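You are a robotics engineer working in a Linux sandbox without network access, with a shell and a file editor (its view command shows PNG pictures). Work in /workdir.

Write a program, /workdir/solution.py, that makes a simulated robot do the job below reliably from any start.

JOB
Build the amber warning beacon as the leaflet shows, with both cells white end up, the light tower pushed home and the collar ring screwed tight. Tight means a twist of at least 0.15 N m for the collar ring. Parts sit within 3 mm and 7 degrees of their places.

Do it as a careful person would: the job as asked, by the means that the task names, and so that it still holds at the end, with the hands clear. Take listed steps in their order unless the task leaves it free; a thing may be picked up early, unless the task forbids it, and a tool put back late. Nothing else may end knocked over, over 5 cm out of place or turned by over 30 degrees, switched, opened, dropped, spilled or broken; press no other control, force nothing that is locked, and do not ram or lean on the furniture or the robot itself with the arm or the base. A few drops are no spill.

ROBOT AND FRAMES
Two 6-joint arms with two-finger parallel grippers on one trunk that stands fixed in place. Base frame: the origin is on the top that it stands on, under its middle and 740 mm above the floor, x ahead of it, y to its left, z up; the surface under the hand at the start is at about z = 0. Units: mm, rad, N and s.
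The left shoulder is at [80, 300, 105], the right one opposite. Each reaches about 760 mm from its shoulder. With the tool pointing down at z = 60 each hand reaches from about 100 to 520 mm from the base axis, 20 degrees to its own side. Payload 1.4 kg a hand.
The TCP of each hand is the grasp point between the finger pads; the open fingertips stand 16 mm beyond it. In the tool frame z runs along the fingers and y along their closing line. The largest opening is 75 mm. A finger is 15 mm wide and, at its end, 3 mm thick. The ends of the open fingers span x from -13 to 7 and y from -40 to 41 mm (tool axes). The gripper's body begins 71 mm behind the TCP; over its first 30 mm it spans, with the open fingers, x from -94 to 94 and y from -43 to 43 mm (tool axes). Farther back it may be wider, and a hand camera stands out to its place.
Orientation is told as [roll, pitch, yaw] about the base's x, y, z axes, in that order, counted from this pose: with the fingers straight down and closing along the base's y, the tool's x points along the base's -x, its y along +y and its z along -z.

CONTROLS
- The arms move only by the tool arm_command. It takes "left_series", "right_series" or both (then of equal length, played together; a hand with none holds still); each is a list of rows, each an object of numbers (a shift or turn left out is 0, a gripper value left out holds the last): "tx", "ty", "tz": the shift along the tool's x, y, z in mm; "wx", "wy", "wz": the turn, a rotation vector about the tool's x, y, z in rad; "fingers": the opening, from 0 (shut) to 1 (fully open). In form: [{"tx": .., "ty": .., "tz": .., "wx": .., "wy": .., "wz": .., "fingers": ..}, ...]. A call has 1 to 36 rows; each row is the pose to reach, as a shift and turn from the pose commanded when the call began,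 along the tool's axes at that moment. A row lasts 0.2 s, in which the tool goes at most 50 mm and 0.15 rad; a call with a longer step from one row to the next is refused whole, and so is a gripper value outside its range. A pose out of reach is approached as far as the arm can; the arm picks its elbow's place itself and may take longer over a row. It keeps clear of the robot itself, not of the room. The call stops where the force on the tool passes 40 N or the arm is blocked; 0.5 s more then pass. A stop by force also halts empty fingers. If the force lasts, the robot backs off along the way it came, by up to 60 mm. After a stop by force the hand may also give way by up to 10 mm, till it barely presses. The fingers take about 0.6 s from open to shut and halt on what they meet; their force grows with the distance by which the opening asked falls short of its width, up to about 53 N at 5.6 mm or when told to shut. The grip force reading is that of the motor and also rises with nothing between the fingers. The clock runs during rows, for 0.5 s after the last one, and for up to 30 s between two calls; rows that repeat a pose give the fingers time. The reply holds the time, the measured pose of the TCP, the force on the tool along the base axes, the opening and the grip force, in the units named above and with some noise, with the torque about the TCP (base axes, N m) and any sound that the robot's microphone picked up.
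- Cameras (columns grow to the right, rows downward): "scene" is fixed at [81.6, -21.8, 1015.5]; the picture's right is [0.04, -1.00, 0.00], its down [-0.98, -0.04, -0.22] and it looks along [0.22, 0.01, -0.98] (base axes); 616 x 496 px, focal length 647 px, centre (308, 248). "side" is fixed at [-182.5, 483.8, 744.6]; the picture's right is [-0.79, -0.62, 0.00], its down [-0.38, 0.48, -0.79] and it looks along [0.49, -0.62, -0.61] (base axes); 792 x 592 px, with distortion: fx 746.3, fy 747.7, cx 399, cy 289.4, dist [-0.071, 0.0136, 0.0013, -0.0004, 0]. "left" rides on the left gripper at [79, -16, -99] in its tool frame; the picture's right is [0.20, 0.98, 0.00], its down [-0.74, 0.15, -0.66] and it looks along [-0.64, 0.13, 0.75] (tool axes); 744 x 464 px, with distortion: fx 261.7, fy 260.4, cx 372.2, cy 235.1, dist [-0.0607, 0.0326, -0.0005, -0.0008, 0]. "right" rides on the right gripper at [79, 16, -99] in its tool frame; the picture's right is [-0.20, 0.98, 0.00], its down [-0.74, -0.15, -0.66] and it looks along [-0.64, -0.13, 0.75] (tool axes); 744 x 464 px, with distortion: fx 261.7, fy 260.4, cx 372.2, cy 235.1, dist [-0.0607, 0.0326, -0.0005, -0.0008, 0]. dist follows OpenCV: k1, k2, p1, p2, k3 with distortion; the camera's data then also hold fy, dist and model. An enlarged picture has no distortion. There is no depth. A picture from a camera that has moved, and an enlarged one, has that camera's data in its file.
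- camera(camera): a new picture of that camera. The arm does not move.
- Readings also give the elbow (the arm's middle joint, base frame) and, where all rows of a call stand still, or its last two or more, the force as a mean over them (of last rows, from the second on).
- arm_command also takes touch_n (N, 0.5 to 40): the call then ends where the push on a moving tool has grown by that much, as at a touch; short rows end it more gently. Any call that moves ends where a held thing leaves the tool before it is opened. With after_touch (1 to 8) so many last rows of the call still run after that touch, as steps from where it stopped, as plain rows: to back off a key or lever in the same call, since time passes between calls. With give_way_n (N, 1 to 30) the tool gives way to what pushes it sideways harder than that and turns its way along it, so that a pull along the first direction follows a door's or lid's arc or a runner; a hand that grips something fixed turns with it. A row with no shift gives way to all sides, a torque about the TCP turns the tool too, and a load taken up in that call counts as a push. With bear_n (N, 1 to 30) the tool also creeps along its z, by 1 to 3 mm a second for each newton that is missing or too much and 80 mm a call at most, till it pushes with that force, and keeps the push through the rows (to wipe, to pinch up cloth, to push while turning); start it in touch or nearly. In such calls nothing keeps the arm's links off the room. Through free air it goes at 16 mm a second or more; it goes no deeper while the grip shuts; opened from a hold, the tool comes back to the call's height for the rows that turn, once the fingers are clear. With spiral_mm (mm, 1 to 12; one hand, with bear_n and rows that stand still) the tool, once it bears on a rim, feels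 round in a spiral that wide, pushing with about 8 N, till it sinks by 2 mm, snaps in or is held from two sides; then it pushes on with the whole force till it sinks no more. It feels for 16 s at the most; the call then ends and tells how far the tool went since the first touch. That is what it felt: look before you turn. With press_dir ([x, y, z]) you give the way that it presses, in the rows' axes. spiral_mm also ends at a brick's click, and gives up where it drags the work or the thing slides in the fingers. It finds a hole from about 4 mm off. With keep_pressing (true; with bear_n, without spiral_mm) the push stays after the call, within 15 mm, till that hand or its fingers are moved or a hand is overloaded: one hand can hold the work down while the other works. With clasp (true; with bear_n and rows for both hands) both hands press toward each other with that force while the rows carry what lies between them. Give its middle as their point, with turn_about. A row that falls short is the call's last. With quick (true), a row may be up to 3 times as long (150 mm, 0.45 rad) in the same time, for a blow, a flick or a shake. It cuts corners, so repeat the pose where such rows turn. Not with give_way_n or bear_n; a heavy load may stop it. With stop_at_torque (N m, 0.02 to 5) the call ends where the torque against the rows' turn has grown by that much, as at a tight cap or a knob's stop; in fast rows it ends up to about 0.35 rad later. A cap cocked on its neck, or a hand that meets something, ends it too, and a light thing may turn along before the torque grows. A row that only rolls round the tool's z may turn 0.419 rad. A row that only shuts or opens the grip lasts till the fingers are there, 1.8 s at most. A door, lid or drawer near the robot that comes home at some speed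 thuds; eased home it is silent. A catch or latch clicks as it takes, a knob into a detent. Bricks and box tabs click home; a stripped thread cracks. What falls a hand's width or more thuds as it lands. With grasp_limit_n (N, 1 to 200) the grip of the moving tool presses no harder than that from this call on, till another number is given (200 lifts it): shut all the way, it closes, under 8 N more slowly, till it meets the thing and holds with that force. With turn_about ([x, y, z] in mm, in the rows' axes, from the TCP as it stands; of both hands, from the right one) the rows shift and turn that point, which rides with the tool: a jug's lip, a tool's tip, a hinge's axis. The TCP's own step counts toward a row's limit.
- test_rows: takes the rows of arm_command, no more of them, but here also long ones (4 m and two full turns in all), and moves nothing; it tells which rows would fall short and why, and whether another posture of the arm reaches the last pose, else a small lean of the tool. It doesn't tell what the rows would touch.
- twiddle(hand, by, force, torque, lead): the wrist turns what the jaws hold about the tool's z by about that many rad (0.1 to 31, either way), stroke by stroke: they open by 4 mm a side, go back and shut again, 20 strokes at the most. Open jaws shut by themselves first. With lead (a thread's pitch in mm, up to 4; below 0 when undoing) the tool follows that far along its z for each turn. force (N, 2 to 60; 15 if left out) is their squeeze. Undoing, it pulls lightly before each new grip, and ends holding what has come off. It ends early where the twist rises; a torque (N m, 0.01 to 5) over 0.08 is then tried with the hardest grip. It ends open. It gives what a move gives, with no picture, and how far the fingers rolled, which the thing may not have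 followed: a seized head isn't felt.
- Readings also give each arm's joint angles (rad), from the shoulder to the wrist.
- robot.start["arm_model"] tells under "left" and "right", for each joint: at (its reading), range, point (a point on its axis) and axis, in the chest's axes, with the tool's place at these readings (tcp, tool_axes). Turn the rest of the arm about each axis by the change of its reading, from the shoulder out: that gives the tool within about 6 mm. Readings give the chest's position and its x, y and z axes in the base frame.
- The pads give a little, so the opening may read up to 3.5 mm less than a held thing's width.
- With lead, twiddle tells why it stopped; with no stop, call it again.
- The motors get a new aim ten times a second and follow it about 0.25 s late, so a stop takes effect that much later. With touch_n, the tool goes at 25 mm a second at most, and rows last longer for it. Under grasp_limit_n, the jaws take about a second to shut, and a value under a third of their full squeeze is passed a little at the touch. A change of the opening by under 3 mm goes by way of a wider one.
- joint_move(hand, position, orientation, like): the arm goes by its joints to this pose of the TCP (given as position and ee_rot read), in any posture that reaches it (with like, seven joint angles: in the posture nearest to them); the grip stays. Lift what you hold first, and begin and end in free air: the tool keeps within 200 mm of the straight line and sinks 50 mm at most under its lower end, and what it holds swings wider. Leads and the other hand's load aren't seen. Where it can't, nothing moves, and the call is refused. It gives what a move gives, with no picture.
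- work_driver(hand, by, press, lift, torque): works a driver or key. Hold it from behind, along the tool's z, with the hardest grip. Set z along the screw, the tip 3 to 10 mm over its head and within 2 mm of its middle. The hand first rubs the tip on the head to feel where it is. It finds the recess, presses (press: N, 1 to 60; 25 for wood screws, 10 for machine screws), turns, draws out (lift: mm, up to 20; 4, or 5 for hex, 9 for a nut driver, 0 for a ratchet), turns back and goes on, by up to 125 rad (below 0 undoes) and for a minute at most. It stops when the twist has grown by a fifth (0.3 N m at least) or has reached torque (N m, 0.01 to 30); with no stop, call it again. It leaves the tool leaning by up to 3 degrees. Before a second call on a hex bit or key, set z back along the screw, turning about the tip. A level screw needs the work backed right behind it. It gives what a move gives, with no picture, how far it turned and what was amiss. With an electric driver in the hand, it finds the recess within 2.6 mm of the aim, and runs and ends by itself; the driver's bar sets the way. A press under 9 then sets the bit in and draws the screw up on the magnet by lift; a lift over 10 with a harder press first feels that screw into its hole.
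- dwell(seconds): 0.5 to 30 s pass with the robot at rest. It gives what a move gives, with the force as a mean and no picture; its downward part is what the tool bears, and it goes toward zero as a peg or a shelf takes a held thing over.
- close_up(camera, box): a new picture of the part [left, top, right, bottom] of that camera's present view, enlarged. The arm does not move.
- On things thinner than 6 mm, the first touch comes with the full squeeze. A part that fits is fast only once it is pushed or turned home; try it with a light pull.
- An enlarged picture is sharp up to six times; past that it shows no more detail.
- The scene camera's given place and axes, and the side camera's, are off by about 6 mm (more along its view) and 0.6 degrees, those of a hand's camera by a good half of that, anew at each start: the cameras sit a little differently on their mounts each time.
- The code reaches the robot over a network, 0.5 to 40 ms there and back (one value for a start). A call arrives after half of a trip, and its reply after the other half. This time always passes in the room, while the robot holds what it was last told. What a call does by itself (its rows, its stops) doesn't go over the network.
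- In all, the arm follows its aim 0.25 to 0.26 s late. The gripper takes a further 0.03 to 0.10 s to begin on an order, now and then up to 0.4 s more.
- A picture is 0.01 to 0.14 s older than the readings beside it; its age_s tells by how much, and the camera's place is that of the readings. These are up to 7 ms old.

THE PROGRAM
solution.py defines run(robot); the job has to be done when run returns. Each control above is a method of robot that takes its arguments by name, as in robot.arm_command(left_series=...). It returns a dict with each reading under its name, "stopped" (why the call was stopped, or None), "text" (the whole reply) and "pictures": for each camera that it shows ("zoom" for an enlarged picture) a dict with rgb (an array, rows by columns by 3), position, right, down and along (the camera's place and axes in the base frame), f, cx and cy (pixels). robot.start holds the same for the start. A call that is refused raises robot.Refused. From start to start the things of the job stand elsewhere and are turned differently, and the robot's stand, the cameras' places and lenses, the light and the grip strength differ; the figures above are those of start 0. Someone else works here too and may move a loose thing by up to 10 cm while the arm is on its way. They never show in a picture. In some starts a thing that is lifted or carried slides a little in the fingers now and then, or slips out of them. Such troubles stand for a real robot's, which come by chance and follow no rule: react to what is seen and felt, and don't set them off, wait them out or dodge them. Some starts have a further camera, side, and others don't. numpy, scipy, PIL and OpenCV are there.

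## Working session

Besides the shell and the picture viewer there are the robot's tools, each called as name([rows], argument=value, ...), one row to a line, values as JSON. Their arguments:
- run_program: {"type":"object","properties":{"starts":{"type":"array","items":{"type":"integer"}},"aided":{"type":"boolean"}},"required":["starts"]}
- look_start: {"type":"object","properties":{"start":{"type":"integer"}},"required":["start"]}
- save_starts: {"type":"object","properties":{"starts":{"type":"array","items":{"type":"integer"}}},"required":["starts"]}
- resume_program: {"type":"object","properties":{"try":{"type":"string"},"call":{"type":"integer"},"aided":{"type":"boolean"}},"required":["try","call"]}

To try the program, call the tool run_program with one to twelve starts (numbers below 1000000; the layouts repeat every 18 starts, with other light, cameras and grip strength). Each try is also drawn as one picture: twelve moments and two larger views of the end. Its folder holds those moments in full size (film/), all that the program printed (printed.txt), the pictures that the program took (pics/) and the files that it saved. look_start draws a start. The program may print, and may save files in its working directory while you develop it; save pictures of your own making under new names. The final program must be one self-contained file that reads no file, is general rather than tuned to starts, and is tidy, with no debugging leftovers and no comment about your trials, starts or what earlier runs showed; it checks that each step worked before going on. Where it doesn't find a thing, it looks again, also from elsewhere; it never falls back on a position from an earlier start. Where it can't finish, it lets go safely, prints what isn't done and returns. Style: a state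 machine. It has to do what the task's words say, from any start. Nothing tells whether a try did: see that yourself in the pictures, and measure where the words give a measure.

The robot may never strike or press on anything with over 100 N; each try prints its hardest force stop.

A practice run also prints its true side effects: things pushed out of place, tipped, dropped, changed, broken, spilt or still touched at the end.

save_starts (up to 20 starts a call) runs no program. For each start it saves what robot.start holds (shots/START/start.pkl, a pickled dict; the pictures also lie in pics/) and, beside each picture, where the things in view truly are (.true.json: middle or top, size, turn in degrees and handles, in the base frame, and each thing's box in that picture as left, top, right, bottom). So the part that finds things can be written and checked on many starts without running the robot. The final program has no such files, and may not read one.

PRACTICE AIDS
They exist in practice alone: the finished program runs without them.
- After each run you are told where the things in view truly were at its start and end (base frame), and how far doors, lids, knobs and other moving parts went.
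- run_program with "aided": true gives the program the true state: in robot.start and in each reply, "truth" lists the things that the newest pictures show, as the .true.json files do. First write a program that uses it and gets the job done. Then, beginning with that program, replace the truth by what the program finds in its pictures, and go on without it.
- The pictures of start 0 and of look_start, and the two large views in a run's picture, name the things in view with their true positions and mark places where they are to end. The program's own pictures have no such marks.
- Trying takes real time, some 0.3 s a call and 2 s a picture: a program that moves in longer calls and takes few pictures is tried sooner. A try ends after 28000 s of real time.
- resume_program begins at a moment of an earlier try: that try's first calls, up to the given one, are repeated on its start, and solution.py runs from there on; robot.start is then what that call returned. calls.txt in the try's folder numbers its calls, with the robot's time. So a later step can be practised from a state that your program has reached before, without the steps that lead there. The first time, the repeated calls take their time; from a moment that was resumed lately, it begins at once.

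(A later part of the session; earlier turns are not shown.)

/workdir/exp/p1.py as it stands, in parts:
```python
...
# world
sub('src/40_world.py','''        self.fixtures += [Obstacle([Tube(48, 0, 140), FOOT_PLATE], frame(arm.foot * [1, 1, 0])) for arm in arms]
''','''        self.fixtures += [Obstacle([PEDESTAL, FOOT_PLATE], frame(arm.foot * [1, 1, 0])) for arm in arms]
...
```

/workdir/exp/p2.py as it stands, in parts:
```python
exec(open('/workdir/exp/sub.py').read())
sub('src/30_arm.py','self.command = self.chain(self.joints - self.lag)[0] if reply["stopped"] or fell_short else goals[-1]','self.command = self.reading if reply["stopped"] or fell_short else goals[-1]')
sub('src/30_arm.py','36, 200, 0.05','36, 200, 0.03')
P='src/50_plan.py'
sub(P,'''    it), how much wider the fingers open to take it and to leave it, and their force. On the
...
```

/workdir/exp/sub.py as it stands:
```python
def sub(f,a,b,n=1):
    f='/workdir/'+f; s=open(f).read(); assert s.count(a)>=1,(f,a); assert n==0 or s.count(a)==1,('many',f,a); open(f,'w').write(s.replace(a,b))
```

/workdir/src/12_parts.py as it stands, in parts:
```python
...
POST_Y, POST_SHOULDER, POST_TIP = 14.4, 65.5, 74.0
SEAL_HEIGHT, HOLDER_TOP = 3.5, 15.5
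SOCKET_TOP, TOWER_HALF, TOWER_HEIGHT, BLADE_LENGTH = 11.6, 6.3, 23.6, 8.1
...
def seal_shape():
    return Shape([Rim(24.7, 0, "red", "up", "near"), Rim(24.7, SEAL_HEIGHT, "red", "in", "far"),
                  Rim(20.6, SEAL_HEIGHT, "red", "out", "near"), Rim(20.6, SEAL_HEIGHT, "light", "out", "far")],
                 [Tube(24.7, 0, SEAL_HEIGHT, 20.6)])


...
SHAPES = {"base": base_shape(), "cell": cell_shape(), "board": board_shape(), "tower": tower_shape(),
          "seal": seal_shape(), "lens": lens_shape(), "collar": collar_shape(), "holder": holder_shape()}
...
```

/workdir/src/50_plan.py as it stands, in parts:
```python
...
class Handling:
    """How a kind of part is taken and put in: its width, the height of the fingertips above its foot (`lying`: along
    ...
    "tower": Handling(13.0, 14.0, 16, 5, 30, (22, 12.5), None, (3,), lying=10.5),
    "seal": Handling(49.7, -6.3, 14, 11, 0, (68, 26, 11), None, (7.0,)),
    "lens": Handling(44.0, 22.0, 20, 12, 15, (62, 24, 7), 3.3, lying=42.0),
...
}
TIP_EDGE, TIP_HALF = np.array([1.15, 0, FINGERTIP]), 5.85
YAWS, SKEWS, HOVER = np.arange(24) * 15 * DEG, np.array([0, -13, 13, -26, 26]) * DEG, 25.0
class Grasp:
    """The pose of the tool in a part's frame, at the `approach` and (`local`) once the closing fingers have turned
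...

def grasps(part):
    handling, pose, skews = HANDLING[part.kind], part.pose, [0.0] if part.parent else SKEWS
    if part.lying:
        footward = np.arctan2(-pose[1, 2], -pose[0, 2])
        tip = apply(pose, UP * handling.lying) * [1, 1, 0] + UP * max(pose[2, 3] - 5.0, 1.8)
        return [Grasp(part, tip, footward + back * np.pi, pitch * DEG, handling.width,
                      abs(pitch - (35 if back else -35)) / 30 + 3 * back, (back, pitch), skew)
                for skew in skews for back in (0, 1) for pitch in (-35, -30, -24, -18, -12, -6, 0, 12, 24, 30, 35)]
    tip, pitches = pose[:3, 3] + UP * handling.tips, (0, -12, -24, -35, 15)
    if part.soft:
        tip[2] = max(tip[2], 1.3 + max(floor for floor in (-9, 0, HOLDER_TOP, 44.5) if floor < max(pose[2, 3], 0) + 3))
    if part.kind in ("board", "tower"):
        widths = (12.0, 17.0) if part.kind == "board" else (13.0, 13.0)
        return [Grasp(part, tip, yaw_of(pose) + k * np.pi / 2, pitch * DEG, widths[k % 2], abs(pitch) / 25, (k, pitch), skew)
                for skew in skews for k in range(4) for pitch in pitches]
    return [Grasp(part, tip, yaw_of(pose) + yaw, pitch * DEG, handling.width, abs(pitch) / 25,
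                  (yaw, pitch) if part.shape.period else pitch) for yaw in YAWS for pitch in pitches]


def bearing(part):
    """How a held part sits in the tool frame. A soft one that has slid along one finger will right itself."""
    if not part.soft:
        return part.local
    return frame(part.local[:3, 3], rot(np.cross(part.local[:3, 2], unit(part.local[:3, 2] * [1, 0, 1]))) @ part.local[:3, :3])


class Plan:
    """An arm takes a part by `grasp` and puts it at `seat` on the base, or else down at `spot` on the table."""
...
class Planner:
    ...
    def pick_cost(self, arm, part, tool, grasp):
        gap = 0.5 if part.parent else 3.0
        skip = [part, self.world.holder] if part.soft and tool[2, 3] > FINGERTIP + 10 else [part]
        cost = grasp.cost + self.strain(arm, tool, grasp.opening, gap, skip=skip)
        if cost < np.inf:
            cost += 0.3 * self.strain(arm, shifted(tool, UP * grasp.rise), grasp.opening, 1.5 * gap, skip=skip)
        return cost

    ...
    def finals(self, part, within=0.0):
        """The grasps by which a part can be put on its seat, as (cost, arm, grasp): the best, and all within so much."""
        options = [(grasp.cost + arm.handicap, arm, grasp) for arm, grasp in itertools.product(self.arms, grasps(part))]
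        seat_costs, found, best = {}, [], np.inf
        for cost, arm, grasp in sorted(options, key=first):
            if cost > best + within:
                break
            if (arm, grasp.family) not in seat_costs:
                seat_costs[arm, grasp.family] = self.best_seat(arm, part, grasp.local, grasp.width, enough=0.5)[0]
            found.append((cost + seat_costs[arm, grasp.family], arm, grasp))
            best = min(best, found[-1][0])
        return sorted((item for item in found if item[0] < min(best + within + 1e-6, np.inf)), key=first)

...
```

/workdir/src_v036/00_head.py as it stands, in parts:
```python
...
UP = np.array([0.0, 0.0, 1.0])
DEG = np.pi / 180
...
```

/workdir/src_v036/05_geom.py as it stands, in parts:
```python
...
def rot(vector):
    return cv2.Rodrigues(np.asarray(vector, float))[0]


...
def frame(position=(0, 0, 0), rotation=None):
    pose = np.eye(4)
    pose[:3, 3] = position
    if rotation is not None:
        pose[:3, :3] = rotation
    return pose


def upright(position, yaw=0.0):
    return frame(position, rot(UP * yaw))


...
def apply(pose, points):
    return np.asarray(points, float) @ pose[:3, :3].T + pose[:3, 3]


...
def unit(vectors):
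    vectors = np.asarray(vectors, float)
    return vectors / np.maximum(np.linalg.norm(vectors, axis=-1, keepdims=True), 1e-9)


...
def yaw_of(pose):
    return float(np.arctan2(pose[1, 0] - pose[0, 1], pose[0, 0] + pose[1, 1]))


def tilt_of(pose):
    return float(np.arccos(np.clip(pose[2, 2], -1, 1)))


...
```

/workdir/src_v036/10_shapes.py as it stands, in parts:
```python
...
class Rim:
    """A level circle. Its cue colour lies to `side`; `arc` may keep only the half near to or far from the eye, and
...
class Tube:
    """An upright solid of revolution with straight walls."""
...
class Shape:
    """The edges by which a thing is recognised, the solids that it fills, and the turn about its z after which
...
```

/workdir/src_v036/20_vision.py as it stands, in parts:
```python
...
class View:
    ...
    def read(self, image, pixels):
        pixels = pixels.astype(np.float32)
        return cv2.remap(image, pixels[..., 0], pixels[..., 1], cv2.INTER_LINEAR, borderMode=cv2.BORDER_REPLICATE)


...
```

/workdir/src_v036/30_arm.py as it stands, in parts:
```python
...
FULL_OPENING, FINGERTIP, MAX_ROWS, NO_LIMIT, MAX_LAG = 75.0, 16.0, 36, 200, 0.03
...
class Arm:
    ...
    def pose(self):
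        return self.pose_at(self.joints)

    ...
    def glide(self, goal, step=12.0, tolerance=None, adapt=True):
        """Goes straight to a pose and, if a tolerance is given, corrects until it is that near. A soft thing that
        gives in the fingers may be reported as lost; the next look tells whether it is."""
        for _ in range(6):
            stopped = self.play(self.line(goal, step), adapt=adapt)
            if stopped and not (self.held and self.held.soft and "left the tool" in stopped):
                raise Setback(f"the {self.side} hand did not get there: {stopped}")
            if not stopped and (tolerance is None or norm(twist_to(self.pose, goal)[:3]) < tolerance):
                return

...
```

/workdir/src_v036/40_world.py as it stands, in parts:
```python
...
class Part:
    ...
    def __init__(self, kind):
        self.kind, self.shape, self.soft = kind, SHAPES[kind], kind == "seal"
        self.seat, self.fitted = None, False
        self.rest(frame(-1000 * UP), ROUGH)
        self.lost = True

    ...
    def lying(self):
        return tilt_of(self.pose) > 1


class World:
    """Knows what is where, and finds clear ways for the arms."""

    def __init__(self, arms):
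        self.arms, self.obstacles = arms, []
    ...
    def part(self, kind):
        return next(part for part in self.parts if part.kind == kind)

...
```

```bash
cd /workdir && cat exp/dev.py && cat exp/e11.py && cat exp/dry.py && cat build.sh sm.sh lg.sh && cat exp/sub.py && ls runs | tail -30
```

```text
# ---- practice hooks
import os, pickle, time, sys, traceback
from PIL import Image
np.set_printoptions(precision=2, suppress=True, linewidth=220)
LOG = open('log.txt', 'w'); DEV = dict(n=0, calls=0, t=0.0, views=[], link=None, rec=[])
os.makedirs('my', exist_ok=True)
def log(*a): print('[%d %.0fs]' % (DEV['calls'], DEV['t']), *a, file=LOG, flush=True)
def tw(t): return '%s %s' % (np.asarray(t[:3]).round(2), (np.asarray(t[3:]) / DEG).round(1))
def ps(p): return '%s yaw %.1f tilt %.1f' % (p[:3, 3].round(1), yaw_of(p) / DEG, tilt_of(p) / DEG)
class Counting:
    def __init__(s, robot): s.robot = robot; s.start = robot.start; s.Refused = robot.Refused
    def __getattr__(s, name):
        f = getattr(s.robot, name)
        def call(**k):
            r = f(**k); DEV['calls'] += 1; DEV['t'] = r.get('time_s', DEV['t'])
            if 'truth' in r: DEV['truth'] = r['truth']
            if name not in ('camera', 'close_up'):
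                side = k.get('hand') or ('left' if 'left_series' in k else 'right')
                extra = {a: b for a, b in k.items() if not a.endswith('series')}
                txt = [l for l in r['text'].split('\n') if l and not l.startswith(('left_', 'right_', 'chest', 'time_s', 'truth')) and 'joints allow' not in l]
                log('  ', name[:3], side[0], len(k.get(side + '_series', [])), extra or '', 'F', r[side + '_force'], 'T', r[side + '_torque'], 'w', r[side + '_width'], r[side + '_gripper_force'], r['stopped'] or '', ' | '.join(txt)[:400])
            return r
        return call
def overlay(view, items, text):
    im = (255 * (view.rgb / 255) ** 0.7).astype(np.uint8).copy()
    for shape, pose, screens in items:
        view.screens = screens; t = Trace(view, shape, pose)
        if not len(t.chosen): continue
        sc = view.scale(pose[:3, 3]); g, s = find_edges(view, t, max(.3 * sc, 2))
        for p, gg, ss in zip(t.pixels, g, s):
            ok = abs(gg) < max(.22 * sc, 1.2) and ss > .12
            cv2.circle(im, tuple(int(round(v * 16)) for v in p), 18, (0, 255, 0) if ok else (255, 0, 255), -1, cv2.LINE_AA, 4)
    cv2.putText(im, text, (4, im.shape[0] - 8), 0, .5, (255, 255, 0), 1, cv2.LINE_AA)
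    return im
_find = find
def find(view, shape, pose, doubt):
    r = _find(view, shape, pose, doubt); kind = next((k for k, v in SHAPES.items() if v.edges[0] is shape.edges[0]), '?')
    DEV['views'].append((view, shape, r, list(view.screens), kind, pose, doubt))
    return r
_look = Hands.look
def look(self, arm, *parts, **k):
    DEV['views'] = []; q = arm.joints; tool = arm.pose; out = _look(self, arm, *parts, **k); V = DEV['views']
    name = '%03d_%s' % (DEV['calls'], '_'.join(p.kind for p in parts)); view = V[0][0]
    Image.fromarray(overlay(view, [(v[1], v[2].pose, v[3]) for v in V], name + ' ' + ' '.join('%.2f' % v[2].quality for v in V))).save('my/%s.jpg' % name, quality=85)
    DEV['rec'].append(dict(name=name, side=arm.side, q=q, tool=tool, opening=arm.opening, camera=view.pose, focal=view.focal, centre=view.centre, held=arm.held and arm.held.kind,
                           fits=[dict(kind=v[4], pose=v[2].pose, quality=v[2].quality, expected=v[5], doubt=v[6]) for v in V], world=[(p.kind, p.pose, p.fitted) for p in self.world.parts]))
    for v in V: log('look', v[4], 'q %.2f n %d' % (v[2].quality, v[2].count), 'moved', tw(twist_to(v[5], v[2].pose)), 'sd', np.sqrt(np.diag(v[6]))[:3].round(1), '->', ps(v[2].pose))
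    return out
Hands.look = look
def wrap(cls, name, show=None):
    f = getattr(cls, name)
    def g(self, *a, **k):
        log(name.upper(), *[getattr(x, 'kind', None) or getattr(x, 'side', None) or (x if isinstance(x, (int, float, str)) else '') for x in a])
        t0 = time.process_time(); r = f(self, *a, **k)
        if show: log(name, '=>', show(self, r), 'cpu %.1f' % (time.process_time() - t0))
        return r
    setattr(cls, name, g)
def dump(obj, tag):
    class P(pickle.Pickler):
        def persistent_id(s, o):
            if o is obj.hands.link: return ('link',)
            if isinstance(o, type) and o.__name__ in globals() and globals()[o.__name__] is o: return ('cls', o.__name__)
            if isinstance(o, Shape):
                for k, v in SHAPES.items():
                    if v is o: return ('shape', k)
    obj.saved_reply = {k: v for k, v in obj.hands.link.reply.items() if k != 'pictures'}
    keep = obj.survey.views, obj.survey.finds, obj.setback; obj.survey.views, obj.survey.finds, obj.setback = [], [], None
    with open('state_%d.pkl' % DEV['calls'], 'wb') as f: P(f).dump(obj)
    obj.survey.views, obj.survey.finds, obj.setback = keep
    log('STATE', DEV['calls'], tag)
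def undump(path, link):
    class U(pickle.Unpickler):
        def persistent_load(s, i): return link if i[0] == 'link' else globals()[i[1]] if i[0] == 'cls' else SHAPES[i[1]]
    DEV['calls'] = int(path.split('_')[-1][:-4])
    return U(open(path, 'rb')).load()
def shot(link, tag, P=None, half=40, cams=('side', 'scene')):
    for cam in cams:
        pic = link.camera(cam)
        if P is not None:
            v = View(pic); u = v.project(np.array(P, float)); h = max(half * v.scale(np.array(P, float)), v.size[1] / 12); w = h * v.size[0] / v.size[1]
            pic = link.close_up(cam, [u[0] - w, u[1] - h, u[0] + w, u[1] + h])
        Image.fromarray(pic['rgb']).save('my/%03d_%s_%s.png' % (DEV['calls'], tag, cam))
for n in ('pick', 'insert', 'align', 'put_down', 'inspect', 'calibrate', 'centre_seal', 'straddle'): wrap(Hands, n)
wrap(Hands, 'press_home', lambda s, r: r)
wrap(Arm, 'find_fingers', lambda s, r: (len(s.mount_fixes), s.mount_fixes and tw(s.mount_fixes[-1])))
wrap(Hands, 'enter'); wrap(Hands, 'plug'); wrap(Hands, 'press_on')
def showplan(p): return p and (p.arm.side, p.grasp.family, 'skew %.0f' % (norm(twist_to(p.grasp.local, p.grasp.approach)[3:]) / DEG), p.release, p.spot is not None and ps(p.spot))
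wrap(Planner, 'direct', lambda s, r: (round(r[0], 2), showplan(r[1]))); wrap(Planner, 'staged', lambda s, r: showplan(r)); wrap(Planner, 'site', lambda s, r: showplan(r))
wrap(Screwing, 'height', lambda s, r: '%.1f turned %.0f' % (r, s.turned / DEG)); wrap(Screwing, 'tighten', lambda s, r: r)
_turn = Screwing.turn
def turn(self, yaws, press):
    r = _turn(self, yaws, press); log('turn %.0f press %.0f lag %.3f twist %.3f z %.1f' % (yaws[-1] / DEG, press, r, self.twist(r), self.arm.pose[2, 3])); return r
Screwing.turn = turn
_scan = Survey.scan
def scan(self, camera, wide, marked, thorough):
    t0 = time.process_time(); before = self.lost(); _scan(self, camera, wide, marked, thorough)
    if before: log('scan', camera, 'cpu %.0f' % (time.process_time() - t0), 'found', [(p.kind, *p.middle[:2].round().astype(int).tolist(), max([round(float(f[0]), 2) for f in self.finds if f[1] == p.kind and norm(middle_of(p.shape, f[2]) - p.middle) < 5], default=0)) for p in before if not p.lost], 'lost', [p.kind for p in self.world.parts if p.lost])
Survey.scan = scan
def state(name):
    f = getattr(Job, name)
    def g(self):
        if name in ('site', 'fetch', 'fit', 'screw', 'tighten', 'search', 'check'): dump(self, name)
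        log('==', name.upper(), self.due and self.due.kind)
        try: return f(self)
        except Setback as e: log('!! SETBACK', name, e, '|', ' < '.join('%s:%d' % (fr.name, fr.lineno) for fr in traceback.extract_tb(e.__traceback__)[::-1][:4])); raise
    g.__name__ = name; setattr(Job, name, g)
for n in ('search', 'measure', 'site', 'fetch', 'set_aside', 'fit', 'check', 'screw', 'tighten', 'recover', 'finish', 'press'): state(n)
_target = Hands.target
def target(self, arm, part):
    t = _target(self, arm, part); e = twist_to(t, part.pose); ax = unit((part.pose[:3, 3] - arm.camera[:3, 3]) * [1, 1, 0])
    log('  off %s away %.2f side %.2f h %.2f' % (part.kind, e[:3] @ ax, e[:3] @ np.cross(UP, ax), e[2]), (e[3:] / DEG).round(1)); return t
Hands.target = target
RESUME = None
def run(robot):
    try:
        if RESUME:
            job = undump(RESUME, Link(Counting(robot))); job.begin = job.decide
            job.hands.link.reply = {**job.saved_reply, **job.hands.link.reply}
        else: job = Job(Counting(robot))
        job.run()
    except Exception: log(traceback.format_exc()); print(traceback.format_exc()[-600:])
    pickle.dump(DEV['rec'], open('rec.pkl', 'wb')); log('END cpu %.0f' % time.process_time())
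def run(robot):
    job=Job(Counting(robot)); H=job.hands; arm=H.arms[0]; seal=job.world.part('seal'); link=H.link
    def slide(d0):
        got,=H.look(arm,seal,astray=3)
        if got is None: raise Missing(seal)
        return '%.1f(%.1f)'%(seal.local[2,3]-d0,arm.grip_force)
    def tour(stride,swing):
        here=arm.pose; c=seal.pose[:3,3]; path=[arm.joints]
        for p in (shifted(here,UP*50),shifted(upright(c,0.5)@frame(-c)@here,[15,15,70]),shifted(upright(c,-0.5)@frame(-c)@here,[-15,-15,70]),shifted(here,UP*50),here):
            q=arm.joints_for(p)
            if q is not None: path+=list(np.linspace(path[-1],q,arm.effort(path[-1],q,stride,swing)+1)[1:])
        arm.play(path[1:])
    try:
        job.begin(); T=robot.start['truth']; T=T['things'] if isinstance(T,dict) else T
        job.survey.locate(); H.inspect(seal); H.inspect(job.world.holder)
        home=upright(seal.pose[:3,3],0); table=None; rng=np.random.default_rng(3)
        for n in range(13):
            out=[]
            try:
                if seal.lost: job.survey.locate()
                if seal.rough: H.inspect(seal)
                where=ps(seal.pose); cost,_,grasp=H.planner.picks(seal,[arm])[0]; c0=DEV['calls']; out.append('from %s cost %.1f'%(where,cost))
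                if cost==np.inf: log('RES no grasp',where); break
                H.pick(arm,seal,grasp); d0=H.grip[2,3]; out.append('calls %d depth %.1f f %.1f'%(DEV['calls']-c0,16-d0,arm.grip_force))
                for k in rng.permutation(3):
                    if k==0: link.call('dwell',seconds=8)
                    if k==1: tour(8,0.04)
                    if k==2: tour(30,0.12)
                    out.append(('still','gentle','normal')[k]+' '+slide(d0)); d0=seal.local[2,3]
                    if d0>15 and seal.pose[2,3]>33: break
                if n<6: H.put_down(arm,upright(home[:3,3],yaw_of(seal.pose)))
                else:
                    if table is None: table=H.planner.aside(arm,seal); table[2,3]=max(16-seal.local[2,3]+1.3,0)
                    H.put_down(arm,table); table[2,3]=0; seal.rest(seal.pose,ROUGH)
            except Setback as e:
                out.append('SETBACK %s'%e); job.setback=e
                try: job.recover()
                except Setback as e: out.append('AGAIN %s'%e)
                if arm.held:
                    try: job.set_aside()
                    except Setback as e: out.append('ASIDE %s'%e); job.setback=e; job.recover()
            log('RES',' | '.join(out))
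    except Exception: log(traceback.format_exc()); print(traceback.format_exc()[-300:])
# planning-only dry run: python exp/dry.py layouts seeds [nudge]
exec(open('/workdir/exp/sv.py').read())
import traceback
NAMES['parts holder']='holder'
if not os.path.exists('exp/errors.pkl'):
    E=[]
    for r in sorted(glob.glob('runs/03[35]_start*')):
        f=sorted(glob.glob(r+'/state_*.pkl'),key=lambda s:int(s.split('_')[-1][:-4]))
        E.append(state(f[min(6,len(f)-1)]).world.arms[0].errors)
    pickle.dump(E,open('exp/errors.pkl','wb'))
ERR=pickle.load(open('exp/errors.pkl','rb'))
class Bot:
    Refused=ValueError
    def __init__(s,k): s.start=pickle.load(open(f'/workdir/shots/{k}/start.pkl','rb'))
def set_pose(arm,T):
    R=T[:3,:3]@TOOL_DOWN; from scipy.spatial.transform import Rotation as Ro
    arm.link.reply={**arm.link.reply,arm.side+'_position':list(T[:3,3]),arm.side+'_ee_rot':list(Ro.from_matrix(R).as_euler('xyz'))}; arm.command=arm.reading
ST=dict(rows=0)
def play(self,path,fingers=None,adapt=True,**o):
    set_pose(self,self.chain(path[-1])[0]); ST['rows']+=len(path)
    if fingers is not None: self.link.reply[self.side+'_width']=float(fingers)
Arm.play=play
Arm.find_fingers=lambda s: s.mount_fixes.append(np.zeros(6))
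Arm.straining=lambda s,q,*a: q
def look(self,arm,*parts,astray=0):
    for p in parts: p.margin=0.0
    return [p.pose for p in parts]
Hands.look=look
def close(self,arm,width,force=0): self.link.reply[arm.side+'_width']=width-0.5
Hands.close=Hands.pinch=close
Hands.press_home=lambda *a: True
def turn(self,yaws,press):
    tips=self.arm.pose[2,3]-FINGERTIP
    path=[self.arm.joints_for(self.planner.astride(y,tips,self.axis)) for y in yaws]
    if any(q is None for q in path): self.leave(); raise Setback('turn unreachable')
    self.arm.play(path); return 0.15+(0.4 if self.turned>6*np.pi else 0)
Screwing.turn=turn
def height(self):
    self.collar.local=self.collar.seat=frame(UP*max(41.5-self.turned/np.pi*1.08,35)); return self.collar.local[2,3]
Screwing.height=height
def one(k,seed,nudge):
    rng=np.random.default_rng(seed*100+k); J=Job(Bot(k)); W=J.world; ev=[]; ST['rows']=0
    if seed: W.arms[0].errors=ERR[rng.integers(len(ERR))].copy()
    V=views(k)
    def locate():
        keep=J.hands.link.reply
        for o in V:
            if o['tag'] in('scene','side'):
                J.hands.link.reply={**keep,**o['reply']}; v=View(o['pic']); J.survey.chart.enter(v); J.survey.views.append(v)
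        J.hands.link.reply=keep; set_pose(W.arms[0],W.arms[0].chain(W.arms[0].lookout(50,260))[0])
        free=list(W.parts)
        for kind,c,t in truth(k):
            p=next((p for p in free if p.kind==kind),None)
            if p is None or (kind=='holder' and norm(c[:2]-next(c2 for k2,c2,_ in truth(k) if k2=='seal')[:2])>60): continue
            free.remove(p); yaw=t['yaw']*DEG
            if kind=='holder':
                s=next(c2 for k2,c2,_ in truth(k) if k2=='seal'); p.rest(upright(s*[1,1,0],np.arctan2(*(c-s)[1::-1])),ROUGH); continue
            p.rest(posed(p.shape,POSTURES[kind][1 if kind=='cell' and t['tilt']>45 else 0],c*[1,1,0],yaw),ROUGH)
        if W.holder.lost:
            s=W.part('seal').middle; pts=np.array([(x,y,0.) for x in range(30,110,8) for y in range(-30,31,10)])
            best=max(np.arange(0,360,3)*DEG,key=lambda a:(~J.survey.chart.bare&J.survey.chart.seen)[cells_at(apply(upright(s,a),pts))].sum())
            W.holder.rest(upright(s,best),ROUGH)
        J.survey.fence()
        if nudge:
            p=W.parts[[0,1,2,3,4,6,7][rng.integers(7)]]; S=J.planner.spots(p,p.middle); S=S[np.linalg.norm(S-p.middle,axis=1)<100]
            if len(S): s=S[rng.integers(len(S))]; p.rest(J.planner.moved(p,s,rng.uniform(-3,3)),ROUGH); ev.append('nudge:'+p.kind)
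    J.survey.locate=locate
    co=J.carry_out
    def carry_out(plan,part):
        r=co(plan,part)
        if r and (plan.spot is not None or part.kind=='tower' or plan.arm.side=='left' or isinstance(plan.grasp.family,tuple) and part.kind=='cell'):
            f=plan.grasp.family; ev.append('%s%s%s%s'%('L:'*(plan.arm.side=='left'),part.kind,f if part.kind in('tower','cell') else '','' if plan.spot is None else '>%d,%d'%tuple(plan.spot[:2,3])))
        return r
    J.carry_out=carry_out
    import io,contextlib
    buf=io.StringIO(); t0=time.process_time()
    try:
        with contextlib.redirect_stdout(buf): J.run()
    except Exception: buf.write(traceback.format_exc()[-700:])
    out=collections.Counter(buf.getvalue().strip().split('\n'))
    print(k,seed,'cpu %d'%(time.process_time()-t0),'base %d,%d,%d'%(*J.base.pose[:2,3],yaw_of(J.base.pose)/DEG),' '.join(ev).replace(', ',','),'|',*['%s x%d;'%x for x in out.items() if x[0]!='The beacon is built.'],flush=True)
    return J
if __name__=='__main__':
    for seed in eval(sys.argv[2]):
        for k in eval(sys.argv[1]): one(k,seed,len(sys.argv)>3)
#!/bin/bash
# build.sh [dev file]: concatenates src into solution.py; a dev file is appended for practice runs
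cd /workdir
cat src/[0-9]*.py | python -c "import sys;print(sys.stdin.read().rstrip())" > solution.py
for f in "$@"; do echo >> solution.py; echo >> solution.py; cat "$f" >> solution.py; done
python -m py_compile solution.py && wc -l solution.py
#!/bin/bash
# sm.sh run: setbacks and ends of all starts of a run
for d in $(ls -d runs/$1_start* | sort -t t -k3 -n); do k=${d##*start}; echo "--- $k (layout $((k%18))) $(tail -1 $d/log.txt | cut -c1-60) $(grep -o 'tighten => .\{5\}' $d/log.txt | tail -1) $(tail -1 $d/printed.txt | cut -c1-70)"; grep 'SETBACK\|Error' $d/log.txt | sed 's/!! SETBACK//; s/ < g:[0-9]*//g' | cut -c1-${2:-150} | head -${3:-8}; done
#!/bin/bash
# lg.sh run start: the log without looks and arm calls
grep -v 'look \|  off \|FINGERS\|fingers =>\|ENTER\|  arm [rl]\|STATE\|ALIGN\|\] turn \|STRADDLE\|\] HEIGHT\|\] DIRECT\|\] PICK\|\] INSERT\|\] INSPECT\|== MEASURE' runs/$1_start$2/log.txt | cut -c1-200 | uniq | awk '{k=$0; sub(/^\[[0-9]* [0-9]*s\] /,"",k); if (!(seen[$0]++)) print}'
def sub(f,a,b,n=1):
    f='/workdir/'+f; s=open(f).read(); assert s.count(a)>=1,(f,a); assert n==0 or s.count(a)==1,('many',f,a); open(f,'w').write(s.replace(a,b))
032_start19
032_start8
033_start109
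033_start110
033_start111
033_start112
033_start113
033_start114
033_start115
033_start116
034_start0
035_start128
035_start129
035_start130
035_start131
036_start146
036_start147
036_start148
036_start149
036_start150
036_start151
037_start2
037_start3
038_start10
038_start2
039_start10
039_start146
039_start17
040_start10
040_start146
```

```bash
cd /workdir && cp -r src src_v040 && python - <<'EOF'
exec(open('exp/sub.py').read())
# ---- arm
sub('src/30_arm.py','''        """Goes straight to a pose and, if a tolerance is given, corrects until it is that near. A soft thing that
        gives in the fingers may be reported as lost; the next look tells whether it is."""''','''        """Goes straight to a pose and, if a tolerance is given, corrects until it is that near. A thing that is only
        pinched, not held, may be reported as lost when it gives in the fingers; the move goes on then."""''')
sub('src/30_arm.py','''if stopped and not (self.held and self.held.soft and "left the tool" in stopped):''','''if stopped and (self.held or "left the tool" not in stopped):''')
# ---- parts
sub('src/12_parts.py','''    return Shape([Rim(24.7, 0, "red", "up", "near"), Rim(24.7, SEAL_HEIGHT, "red", "in", "far"),
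                  Rim(20.6, SEAL_HEIGHT, "red", "out", "near"), Rim(20.6, SEAL_HEIGHT, "light", "out", "far")],
                 [Tube(24.7, 0, SEAL_HEIGHT, 20.6)])''','''    return Shape([Rim(24.65, 0, "red", "up", "near"), Rim(24.5, SEAL_HEIGHT, "red", "in", "far"),
                  Rim(20.6, SEAL_HEIGHT, "red", "out", "near"), Rim(20.9, SEAL_HEIGHT, "light", "out", "far")],
                 [Tube(24.65, 0, SEAL_HEIGHT, 20.6)])''')
sub('src/12_parts.py','SEAL_HEIGHT, HOLDER_TOP = 3.5, 15.5','SEAL_HEIGHT, SEAL_WALL, HOLDER_TOP = 3.5, 22.7, 15.5')
# ---- world
sub('src/40_world.py','self.kind, self.shape, self.soft = kind, SHAPES[kind], kind == "seal"','self.kind, self.shape = kind, SHAPES[kind]')
sub('src/40_world.py','''        return tilt_of(self.pose) > 1
''','''        return tilt_of(self.pose) > 1

    @property
    def on_boss(self):
        """Whether it is the seal ring as it comes, round the boss of its holder."""
        return self.kind == "seal" and self.parent is None and self.pose[2, 3] > HOLDER_TOP + 4
''')
# ---- plan
sub('src/50_plan.py','''    "seal": Handling(49.7, -6.3, 14, 11, 0, (68, 26, 11), None, (7.0,)),''','''    "seal": Handling(4.4, 1.0, 14, 3.2, 15, (64, 30), None, (22, 28)),''')
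sub('src/50_plan.py','''TIP_EDGE, TIP_HALF =''','''PINCH_WIDTH, PINCH_DEPTH, SLAB_SPOT = 49.7, 6.3, np.array([72.0, 0, HOLDER_TOP])
TIP_EDGE, TIP_HALF =''')
sub('src/50_plan.py','''def grasps(part):
    handling''','''def grasps(part, final=False):
    """The ways of taking a part as it is or, if `final`, for putting it on its seat. The seal ring is taken by its
    wall; round its boss there is no room for that, and it is pinched from outside."""
    handling''')
sub('src/50_plan.py','''    if part.soft:
        tip[2] = max(tip[2], 1.3 + max(floor for floor in (-9, 0, HOLDER_TOP, 44.5) if floor < max(pose[2, 3], 0) + 3))
''','''    if part.on_boss and not final:
        tip[2] = max(pose[2, 3] - PINCH_DEPTH, HOLDER_TOP + 1.3)
        return [Grasp(part, tip, yaw, pitch * DEG, PINCH_WIDTH, abs(pitch) / 25, (yaw, pitch)) for yaw in YAWS for pitch in pitches]
    if part.kind == "seal":
        return [Grasp(part, apply(pose @ upright(0 * UP, yaw), [0, side * SEAL_WALL, handling.tips]), yaw_of(pose) + yaw,
                      pitch * DEG, handling.width, abs(pitch) / 15, (side, pitch))
                for yaw in YAWS for side in (-1, 1) for pitch in pitches]
''')
sub('src/50_plan.py','''def bearing(part):
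    """How a held part sits in the tool frame. A soft one that has slid along one finger will right itself."""
    if not part.soft:
        return part.local
    return frame(part.local[:3, 3], rot(np.cross(part.local[:3, 2], unit(part.local[:3, 2] * [1, 0, 1]))) @ part.local[:3, :3])


''','')
sub('src/50_plan.py','''        gap = 0.5 if part.parent else 3.0
        skip = [part, self.world.holder] if part.soft and tool[2, 3] > FINGERTIP + 10 else [part]
''','''        gap = 0.5 if part.parent else 3.0
        skip = [part, self.world.holder] if part.on_boss else [part]
''')
sub('src/50_plan.py','''itertools.product(self.arms, grasps(part))]
        seat_costs''','''itertools.product(self.arms, grasps(part, True))]
        seat_costs''')
EOF
grep -n "soft\|bearing" src/*.py; cat src/05_geom.py | sed -n 1,73p; sed -n 1,83p src/35_calib.py
```

```text
src/30_arm.py:234:        """The aim at which the soft joints, held at `q`, push down on `point` and twist about the vertical."""
src/60_skills.py:28:    return shifted(pose, UP * height) @ inverse(bearing(part))
src/60_skills.py:55:            if part.soft and part is arm.held and result.quality < 0.9:
src/60_skills.py:58:            if part.parent or part.soft:
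src/60_skills.py:100:        if change @ weighed > 20 or arm.held.soft:
src/60_skills.py:162:        if part.soft:
src/60_skills.py:172:        if part.soft:
src/60_skills.py:207:        if arm.held.soft:
src/60_skills.py:259:            twist = twist_to(arm.pose @ bearing(part), shifted(target, UP * height))
src/60_skills.py:275:        if part.soft:
src/60_skills.py:384:    told by how far the soft wrist trails its aim, less what it trails while the collar runs free."""
src/70_job.py:130:        cost, part.seat, release = self.planner.best_seat(arm, part, inverse(bearing(part)), arm.opening, gap=0.4)
# ---------------------------------------------------------------- geometry

def rot(vector):
    return cv2.Rodrigues(np.asarray(vector, float))[0]


def rotvec(matrix):
    return cv2.Rodrigues(np.ascontiguousarray(matrix[:3, :3]))[0].ravel()


def frame(position=(0, 0, 0), rotation=None):
    pose = np.eye(4)
    pose[:3, 3] = position
    if rotation is not None:
        pose[:3, :3] = rotation
    return pose


def upright(position, yaw=0.0):
    return frame(position, rot(UP * yaw))


def inverse(pose):
    return frame(-pose[:3, :3].T @ pose[:3, 3], pose[:3, :3].T)


def apply(pose, points):
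    return np.asarray(points, float) @ pose[:3, :3].T + pose[:3, 3]


def shifted(pose, shift):
    return frame(pose[:3, 3] + shift, pose[:3, :3])


def nudged(pose, twist):
    """The pose shifted by twist[:3] and turned about its own origin by twist[3:], both in base axes."""
    return frame(pose[:3, 3] + twist[:3], rot(twist[3:]) @ pose[:3, :3])


def twist_to(start, end):
    return np.r_[end[:3, 3] - start[:3, 3], rotvec(end[:3, :3] @ start[:3, :3].T)]


def unit(vectors):
    vectors = np.asarray(vectors, float)
    return vectors / np.maximum(np.linalg.norm(vectors, axis=-1, keepdims=True), 1e-9)


def norm(vector):
    return float(np.linalg.norm(vector))


def wrapped(angle, period=2 * np.pi):
    return (angle + period / 2) % period - period / 2


def yaw_of(pose):
    return float(np.arctan2(pose[1, 0] - pose[0, 1], pose[0, 0] + pose[1, 1]))


def tilt_of(pose):
    return float(np.arccos(np.clip(pose[2, 2], -1, 1)))


def first(items):
    return items[0]


def orthonormal(matrix):
    u, _, v = np.linalg.svd(matrix)
    return u @ v


# ---------------------------------------------------------------- calibration

POSE_NOISE = np.r_[[0.7] * 3, [0.25 * DEG] * 3]
UNKNOWN = np.r_[[40.0] * 3, [0.5] * 3]


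def fit_noise(result, eye):
    """The covariance of a fitted pose. Its distance from the eye hangs on the exact size of its outline."""
    depth = np.r_[0.004 * (result.pose[:3, 3] - eye), 0, 0, 0]
    return 4 * np.linalg.inv(result.information + np.diag(UNKNOWN ** -2.0)) + np.outer(depth, depth)


class Landmark:
    """A thing for as long as it stays put: its best pose, and the first guess with its deviations."""

    def __init__(self, pose, spread):
        self.pose, self.guess, self.spread = pose, pose, np.asarray(spread, float)


class Calibration:
    """Finds the errors of both arms and the poses of landmarks from all that the hand cameras have seen."""

    def __init__(self, arms):
        self.arms, self.sightings, self.landmarks = arms, [], []
        self.covariance = None
        self.solve()

    def add(self, arm, landmark, result):
        if landmark not in self.landmarks:
            self.landmarks.append(landmark)
        pose = arm.pose
        lever = np.eye(6)
        lever[:3, 3:] = -cross_matrix(result.pose[:3, 3] - pose[:3, 3])
        noise = fit_noise(result, arm.camera[:3, 3]) + (lever * POSE_NOISE ** 2) @ lever.T
        self.sightings.append((arm, arm.joints, inverse(arm.camera) @ result.pose, np.linalg.inv(noise), landmark))
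        self.solve()

    def columns(self, item):
        if item in self.arms:
            return 18 * self.arms.index(item) + np.arange(18)
        return 18 * len(self.arms) + 6 * self.landmarks.index(item) + np.arange(6)

    def solve(self):
        for turn in range(4 if len(self.sightings) < 12 else 2):
            size = 18 * len(self.arms) + 6 * len(self.landmarks)
            normal, gradient = np.zeros((size, size)), np.zeros(size)

            def weigh(columns, jacobian, residual, weight):
                normal[np.ix_(columns, columns)] += jacobian.T @ weight @ jacobian
                gradient[columns] += jacobian.T @ weight @ residual

            for arm in self.arms:
                weigh(self.columns(arm), np.eye(18), arm.errors, np.diag(ARM_ERRORS ** -2.0))
                tip = arm.pose_at(arm.home)[:3, 3]
                weigh(self.columns(arm), arm.error_jacobian(arm.home, tip)[:3], tip - arm.chain(arm.home)[0][:3, 3],
                      np.eye(3) / 7.0 ** 2)
            for mark in self.landmarks:
                weigh(self.columns(mark), np.eye(6), twist_to(mark.guess, mark.pose), np.diag(mark.spread ** -2.0))
            for index, (arm, q, seen, weight, mark) in enumerate(self.sightings):
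                pose = arm.pose_at(q) @ arm.mount @ seen
                residual = twist_to(mark.pose, pose)
                fresh = turn == 0 and index == len(self.sightings) - 1
                trust = 1.0 if fresh else 1 / (1 + residual @ weight @ residual / 16)
                weigh(np.r_[self.columns(arm), self.columns(mark)],
                      np.hstack([arm.error_jacobian(q, pose[:3, 3]), -np.eye(6)]), residual, trust * weight)
            self.covariance = np.linalg.inv(normal)
            step = -self.covariance @ gradient
            for arm in self.arms:
                arm.errors = arm.errors + step[self.columns(arm)]
            for mark in self.landmarks:
                mark.pose = nudged(mark.pose, step[self.columns(mark)])

    def doubt(self, arm, landmark):
        """The covariance of a landmark's pose as this arm's camera will see it now."""
        jacobian, columns = arm.error_jacobian(arm.joints, landmark.pose[:3, 3]), self.columns(arm)
        own = np.diag(4 * POSE_NOISE ** 2)
        if landmark in self.landmarks:
            jacobian, columns = np.hstack([jacobian, -np.eye(6)]), np.r_[columns, self.columns(landmark)]
        else:
            own = own + np.diag(landmark.spread ** 2)
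        return jacobian @ self.covariance[np.ix_(columns, columns)] @ jacobian.T + own
```

```bash
cd /workdir && ls runs/040_start10/my | sed -n '1,400p' | tr '\n' ' ' | cut -c1-1200; ls runs/036_start146/*.pkl | tr '\n' ' '; grep STATE runs/036_start146/log.txt | tr '\n' ' '
```

```text
073_seal.jpg 076_seal.jpg 079_seal.jpg 081_seal.jpg 083_holder.jpg 085_holder.jpg 087_seal.jpg 090_seal.jpg 093_seal.jpg 103_seal.jpg 105_seal.jpg 108_seal.jpg 110_seal.jpg 112_seal.jpg 118_seal.jpg 119_seal.jpg 122_seal.jpg 124_seal.jpg 126_seal.jpg 129_seal.jpg 139_seal.jpg 141_seal.jpg 143_seal.jpg 146_seal.jpg 148_seal.jpg 154_seal.jpg 156_seal.jpg 159_seal.jpg 166_seal.jpg 196_seal.jpg 198_seal.jpg 201_seal.jpg 203_seal.jpg 205_seal.jpg 211_seal.jpg 213_seal.jpg 216_seal.jpg 219_seal.jpg 265_seal.jpg 267_seal.jpg 270_seal.jpg 272_seal.jpg 274_seal.jpg 280_seal.jpg 282_seal.jpg 284_seal.jpg 286_seal.jpg 292_seal.jpg 295_seal.jpg 297_seal.jpg 299_seal.jpg 301_seal.jpg 306_seal.jpg 308_seal.jpg 311_seal.jpg 313_seal.jpg 343_seal.jpg 346_seal.jpg 348_seal.jpg 350_seal.jpg 352_seal.jpg 358_seal.jpg 360_seal.jpg 363_seal.jpg 365_seal.jpg 399_seal.jpg 401_seal.jpg 403_seal.jpg 406_seal.jpg 408_seal.jpg 414_seal.jpg 416_seal.jpg 418_seal.jpg 421_seal.jpg 428_seal.jpg 434_seal.jpg 436_seal.jpg 439_seal.jpg 441_seal.jpg 443_seal.jpg 448_seal.jpg 450_seal.jpg 452_seal.jpg 455_seal.jpg 458_seal.jpg 468_seal.jpg 473_seal.jpg 476_seal.jpg 480_seal.jpg 482_seal.jpg 488_seal.jpg 490_seal.jpg 
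runs/036_start146/rec.pkl runs/036_start146/state_117.pkl runs/036_start146/state_127.pkl runs/036_start146/state_141.pkl runs/036_start146/state_161.pkl runs/036_start146/state_163.pkl runs/036_start146/state_176.pkl runs/036_start146/state_193.pkl runs/036_start146/state_198.pkl runs/036_start146/state_2.pkl runs/036_start146/state_210.pkl runs/036_start146/state_224.pkl runs/036_start146/state_226.pkl runs/036_start146/state_238.pkl runs/036_start146/state_254.pkl runs/036_start146/state_256.pkl runs/036_start146/state_275.pkl runs/036_start146/state_290.pkl runs/036_start146/state_306.pkl runs/036_start146/state_308.pkl runs/036_start146/state_362.pkl runs/036_start146/state_412.pkl runs/036_start146/state_418.pkl runs/036_start146/state_424.pkl runs/036_start146/state_437.pkl runs/036_start146/state_493.pkl runs/036_start146/state_499.pkl runs/036_start146/state_505.pkl runs/036_start146/state_518.pkl runs/036_start146/state_532.pkl runs/036_start146/state_533.pkl runs/036_start146/state_534.pkl runs/036_start146/state_535.pkl runs/036_start146/state_536.pkl runs/036_start146/state_93.pkl [2 0s] STATE 2 search [93 172s] STATE 93 site [117 229s] STATE 117 fetch [127 251s] STATE 127 fetch [141 270s] STATE 141 fit [161 294s] STATE 161 check [163 296s] STATE 163 search [176 306s] STATE 176 fetch [193 320s] STATE 193 fit [198 325s] STATE 198 fetch [210 336s] STATE 210 fit [224 353s] STATE 224 check [226 355s] STATE 226 fetch [238 367s] STATE 238 fit [254 389s] STATE 254 check [256 392s] STATE 256 fetch [275 412s] STATE 275 fetch [290 431s] STATE 290 fit [306 455s] STATE 306 check [308 461s] STATE 308 fetch [362 536s] STATE 362 fetch [412 587s] STATE 412 fit [418 600s] STATE 418 check [424 610s] STATE 424 search [437 620s] STATE 437 fetch [493 687s] STATE 493 fit [499 700s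] STATE 499 check [505 711s] STATE 505 search [518 724s] STATE 518 fetch [532 747s] STATE 532 fetch [533 749s] STATE 533 site [533 749s] STATE 533 fetch [534 750s] STATE 534 site [534 750s] STATE 534 fetch [535 752s] STATE 535 site [535 752s] STATE 535 fetch [536 754s] STATE 536 site 
```

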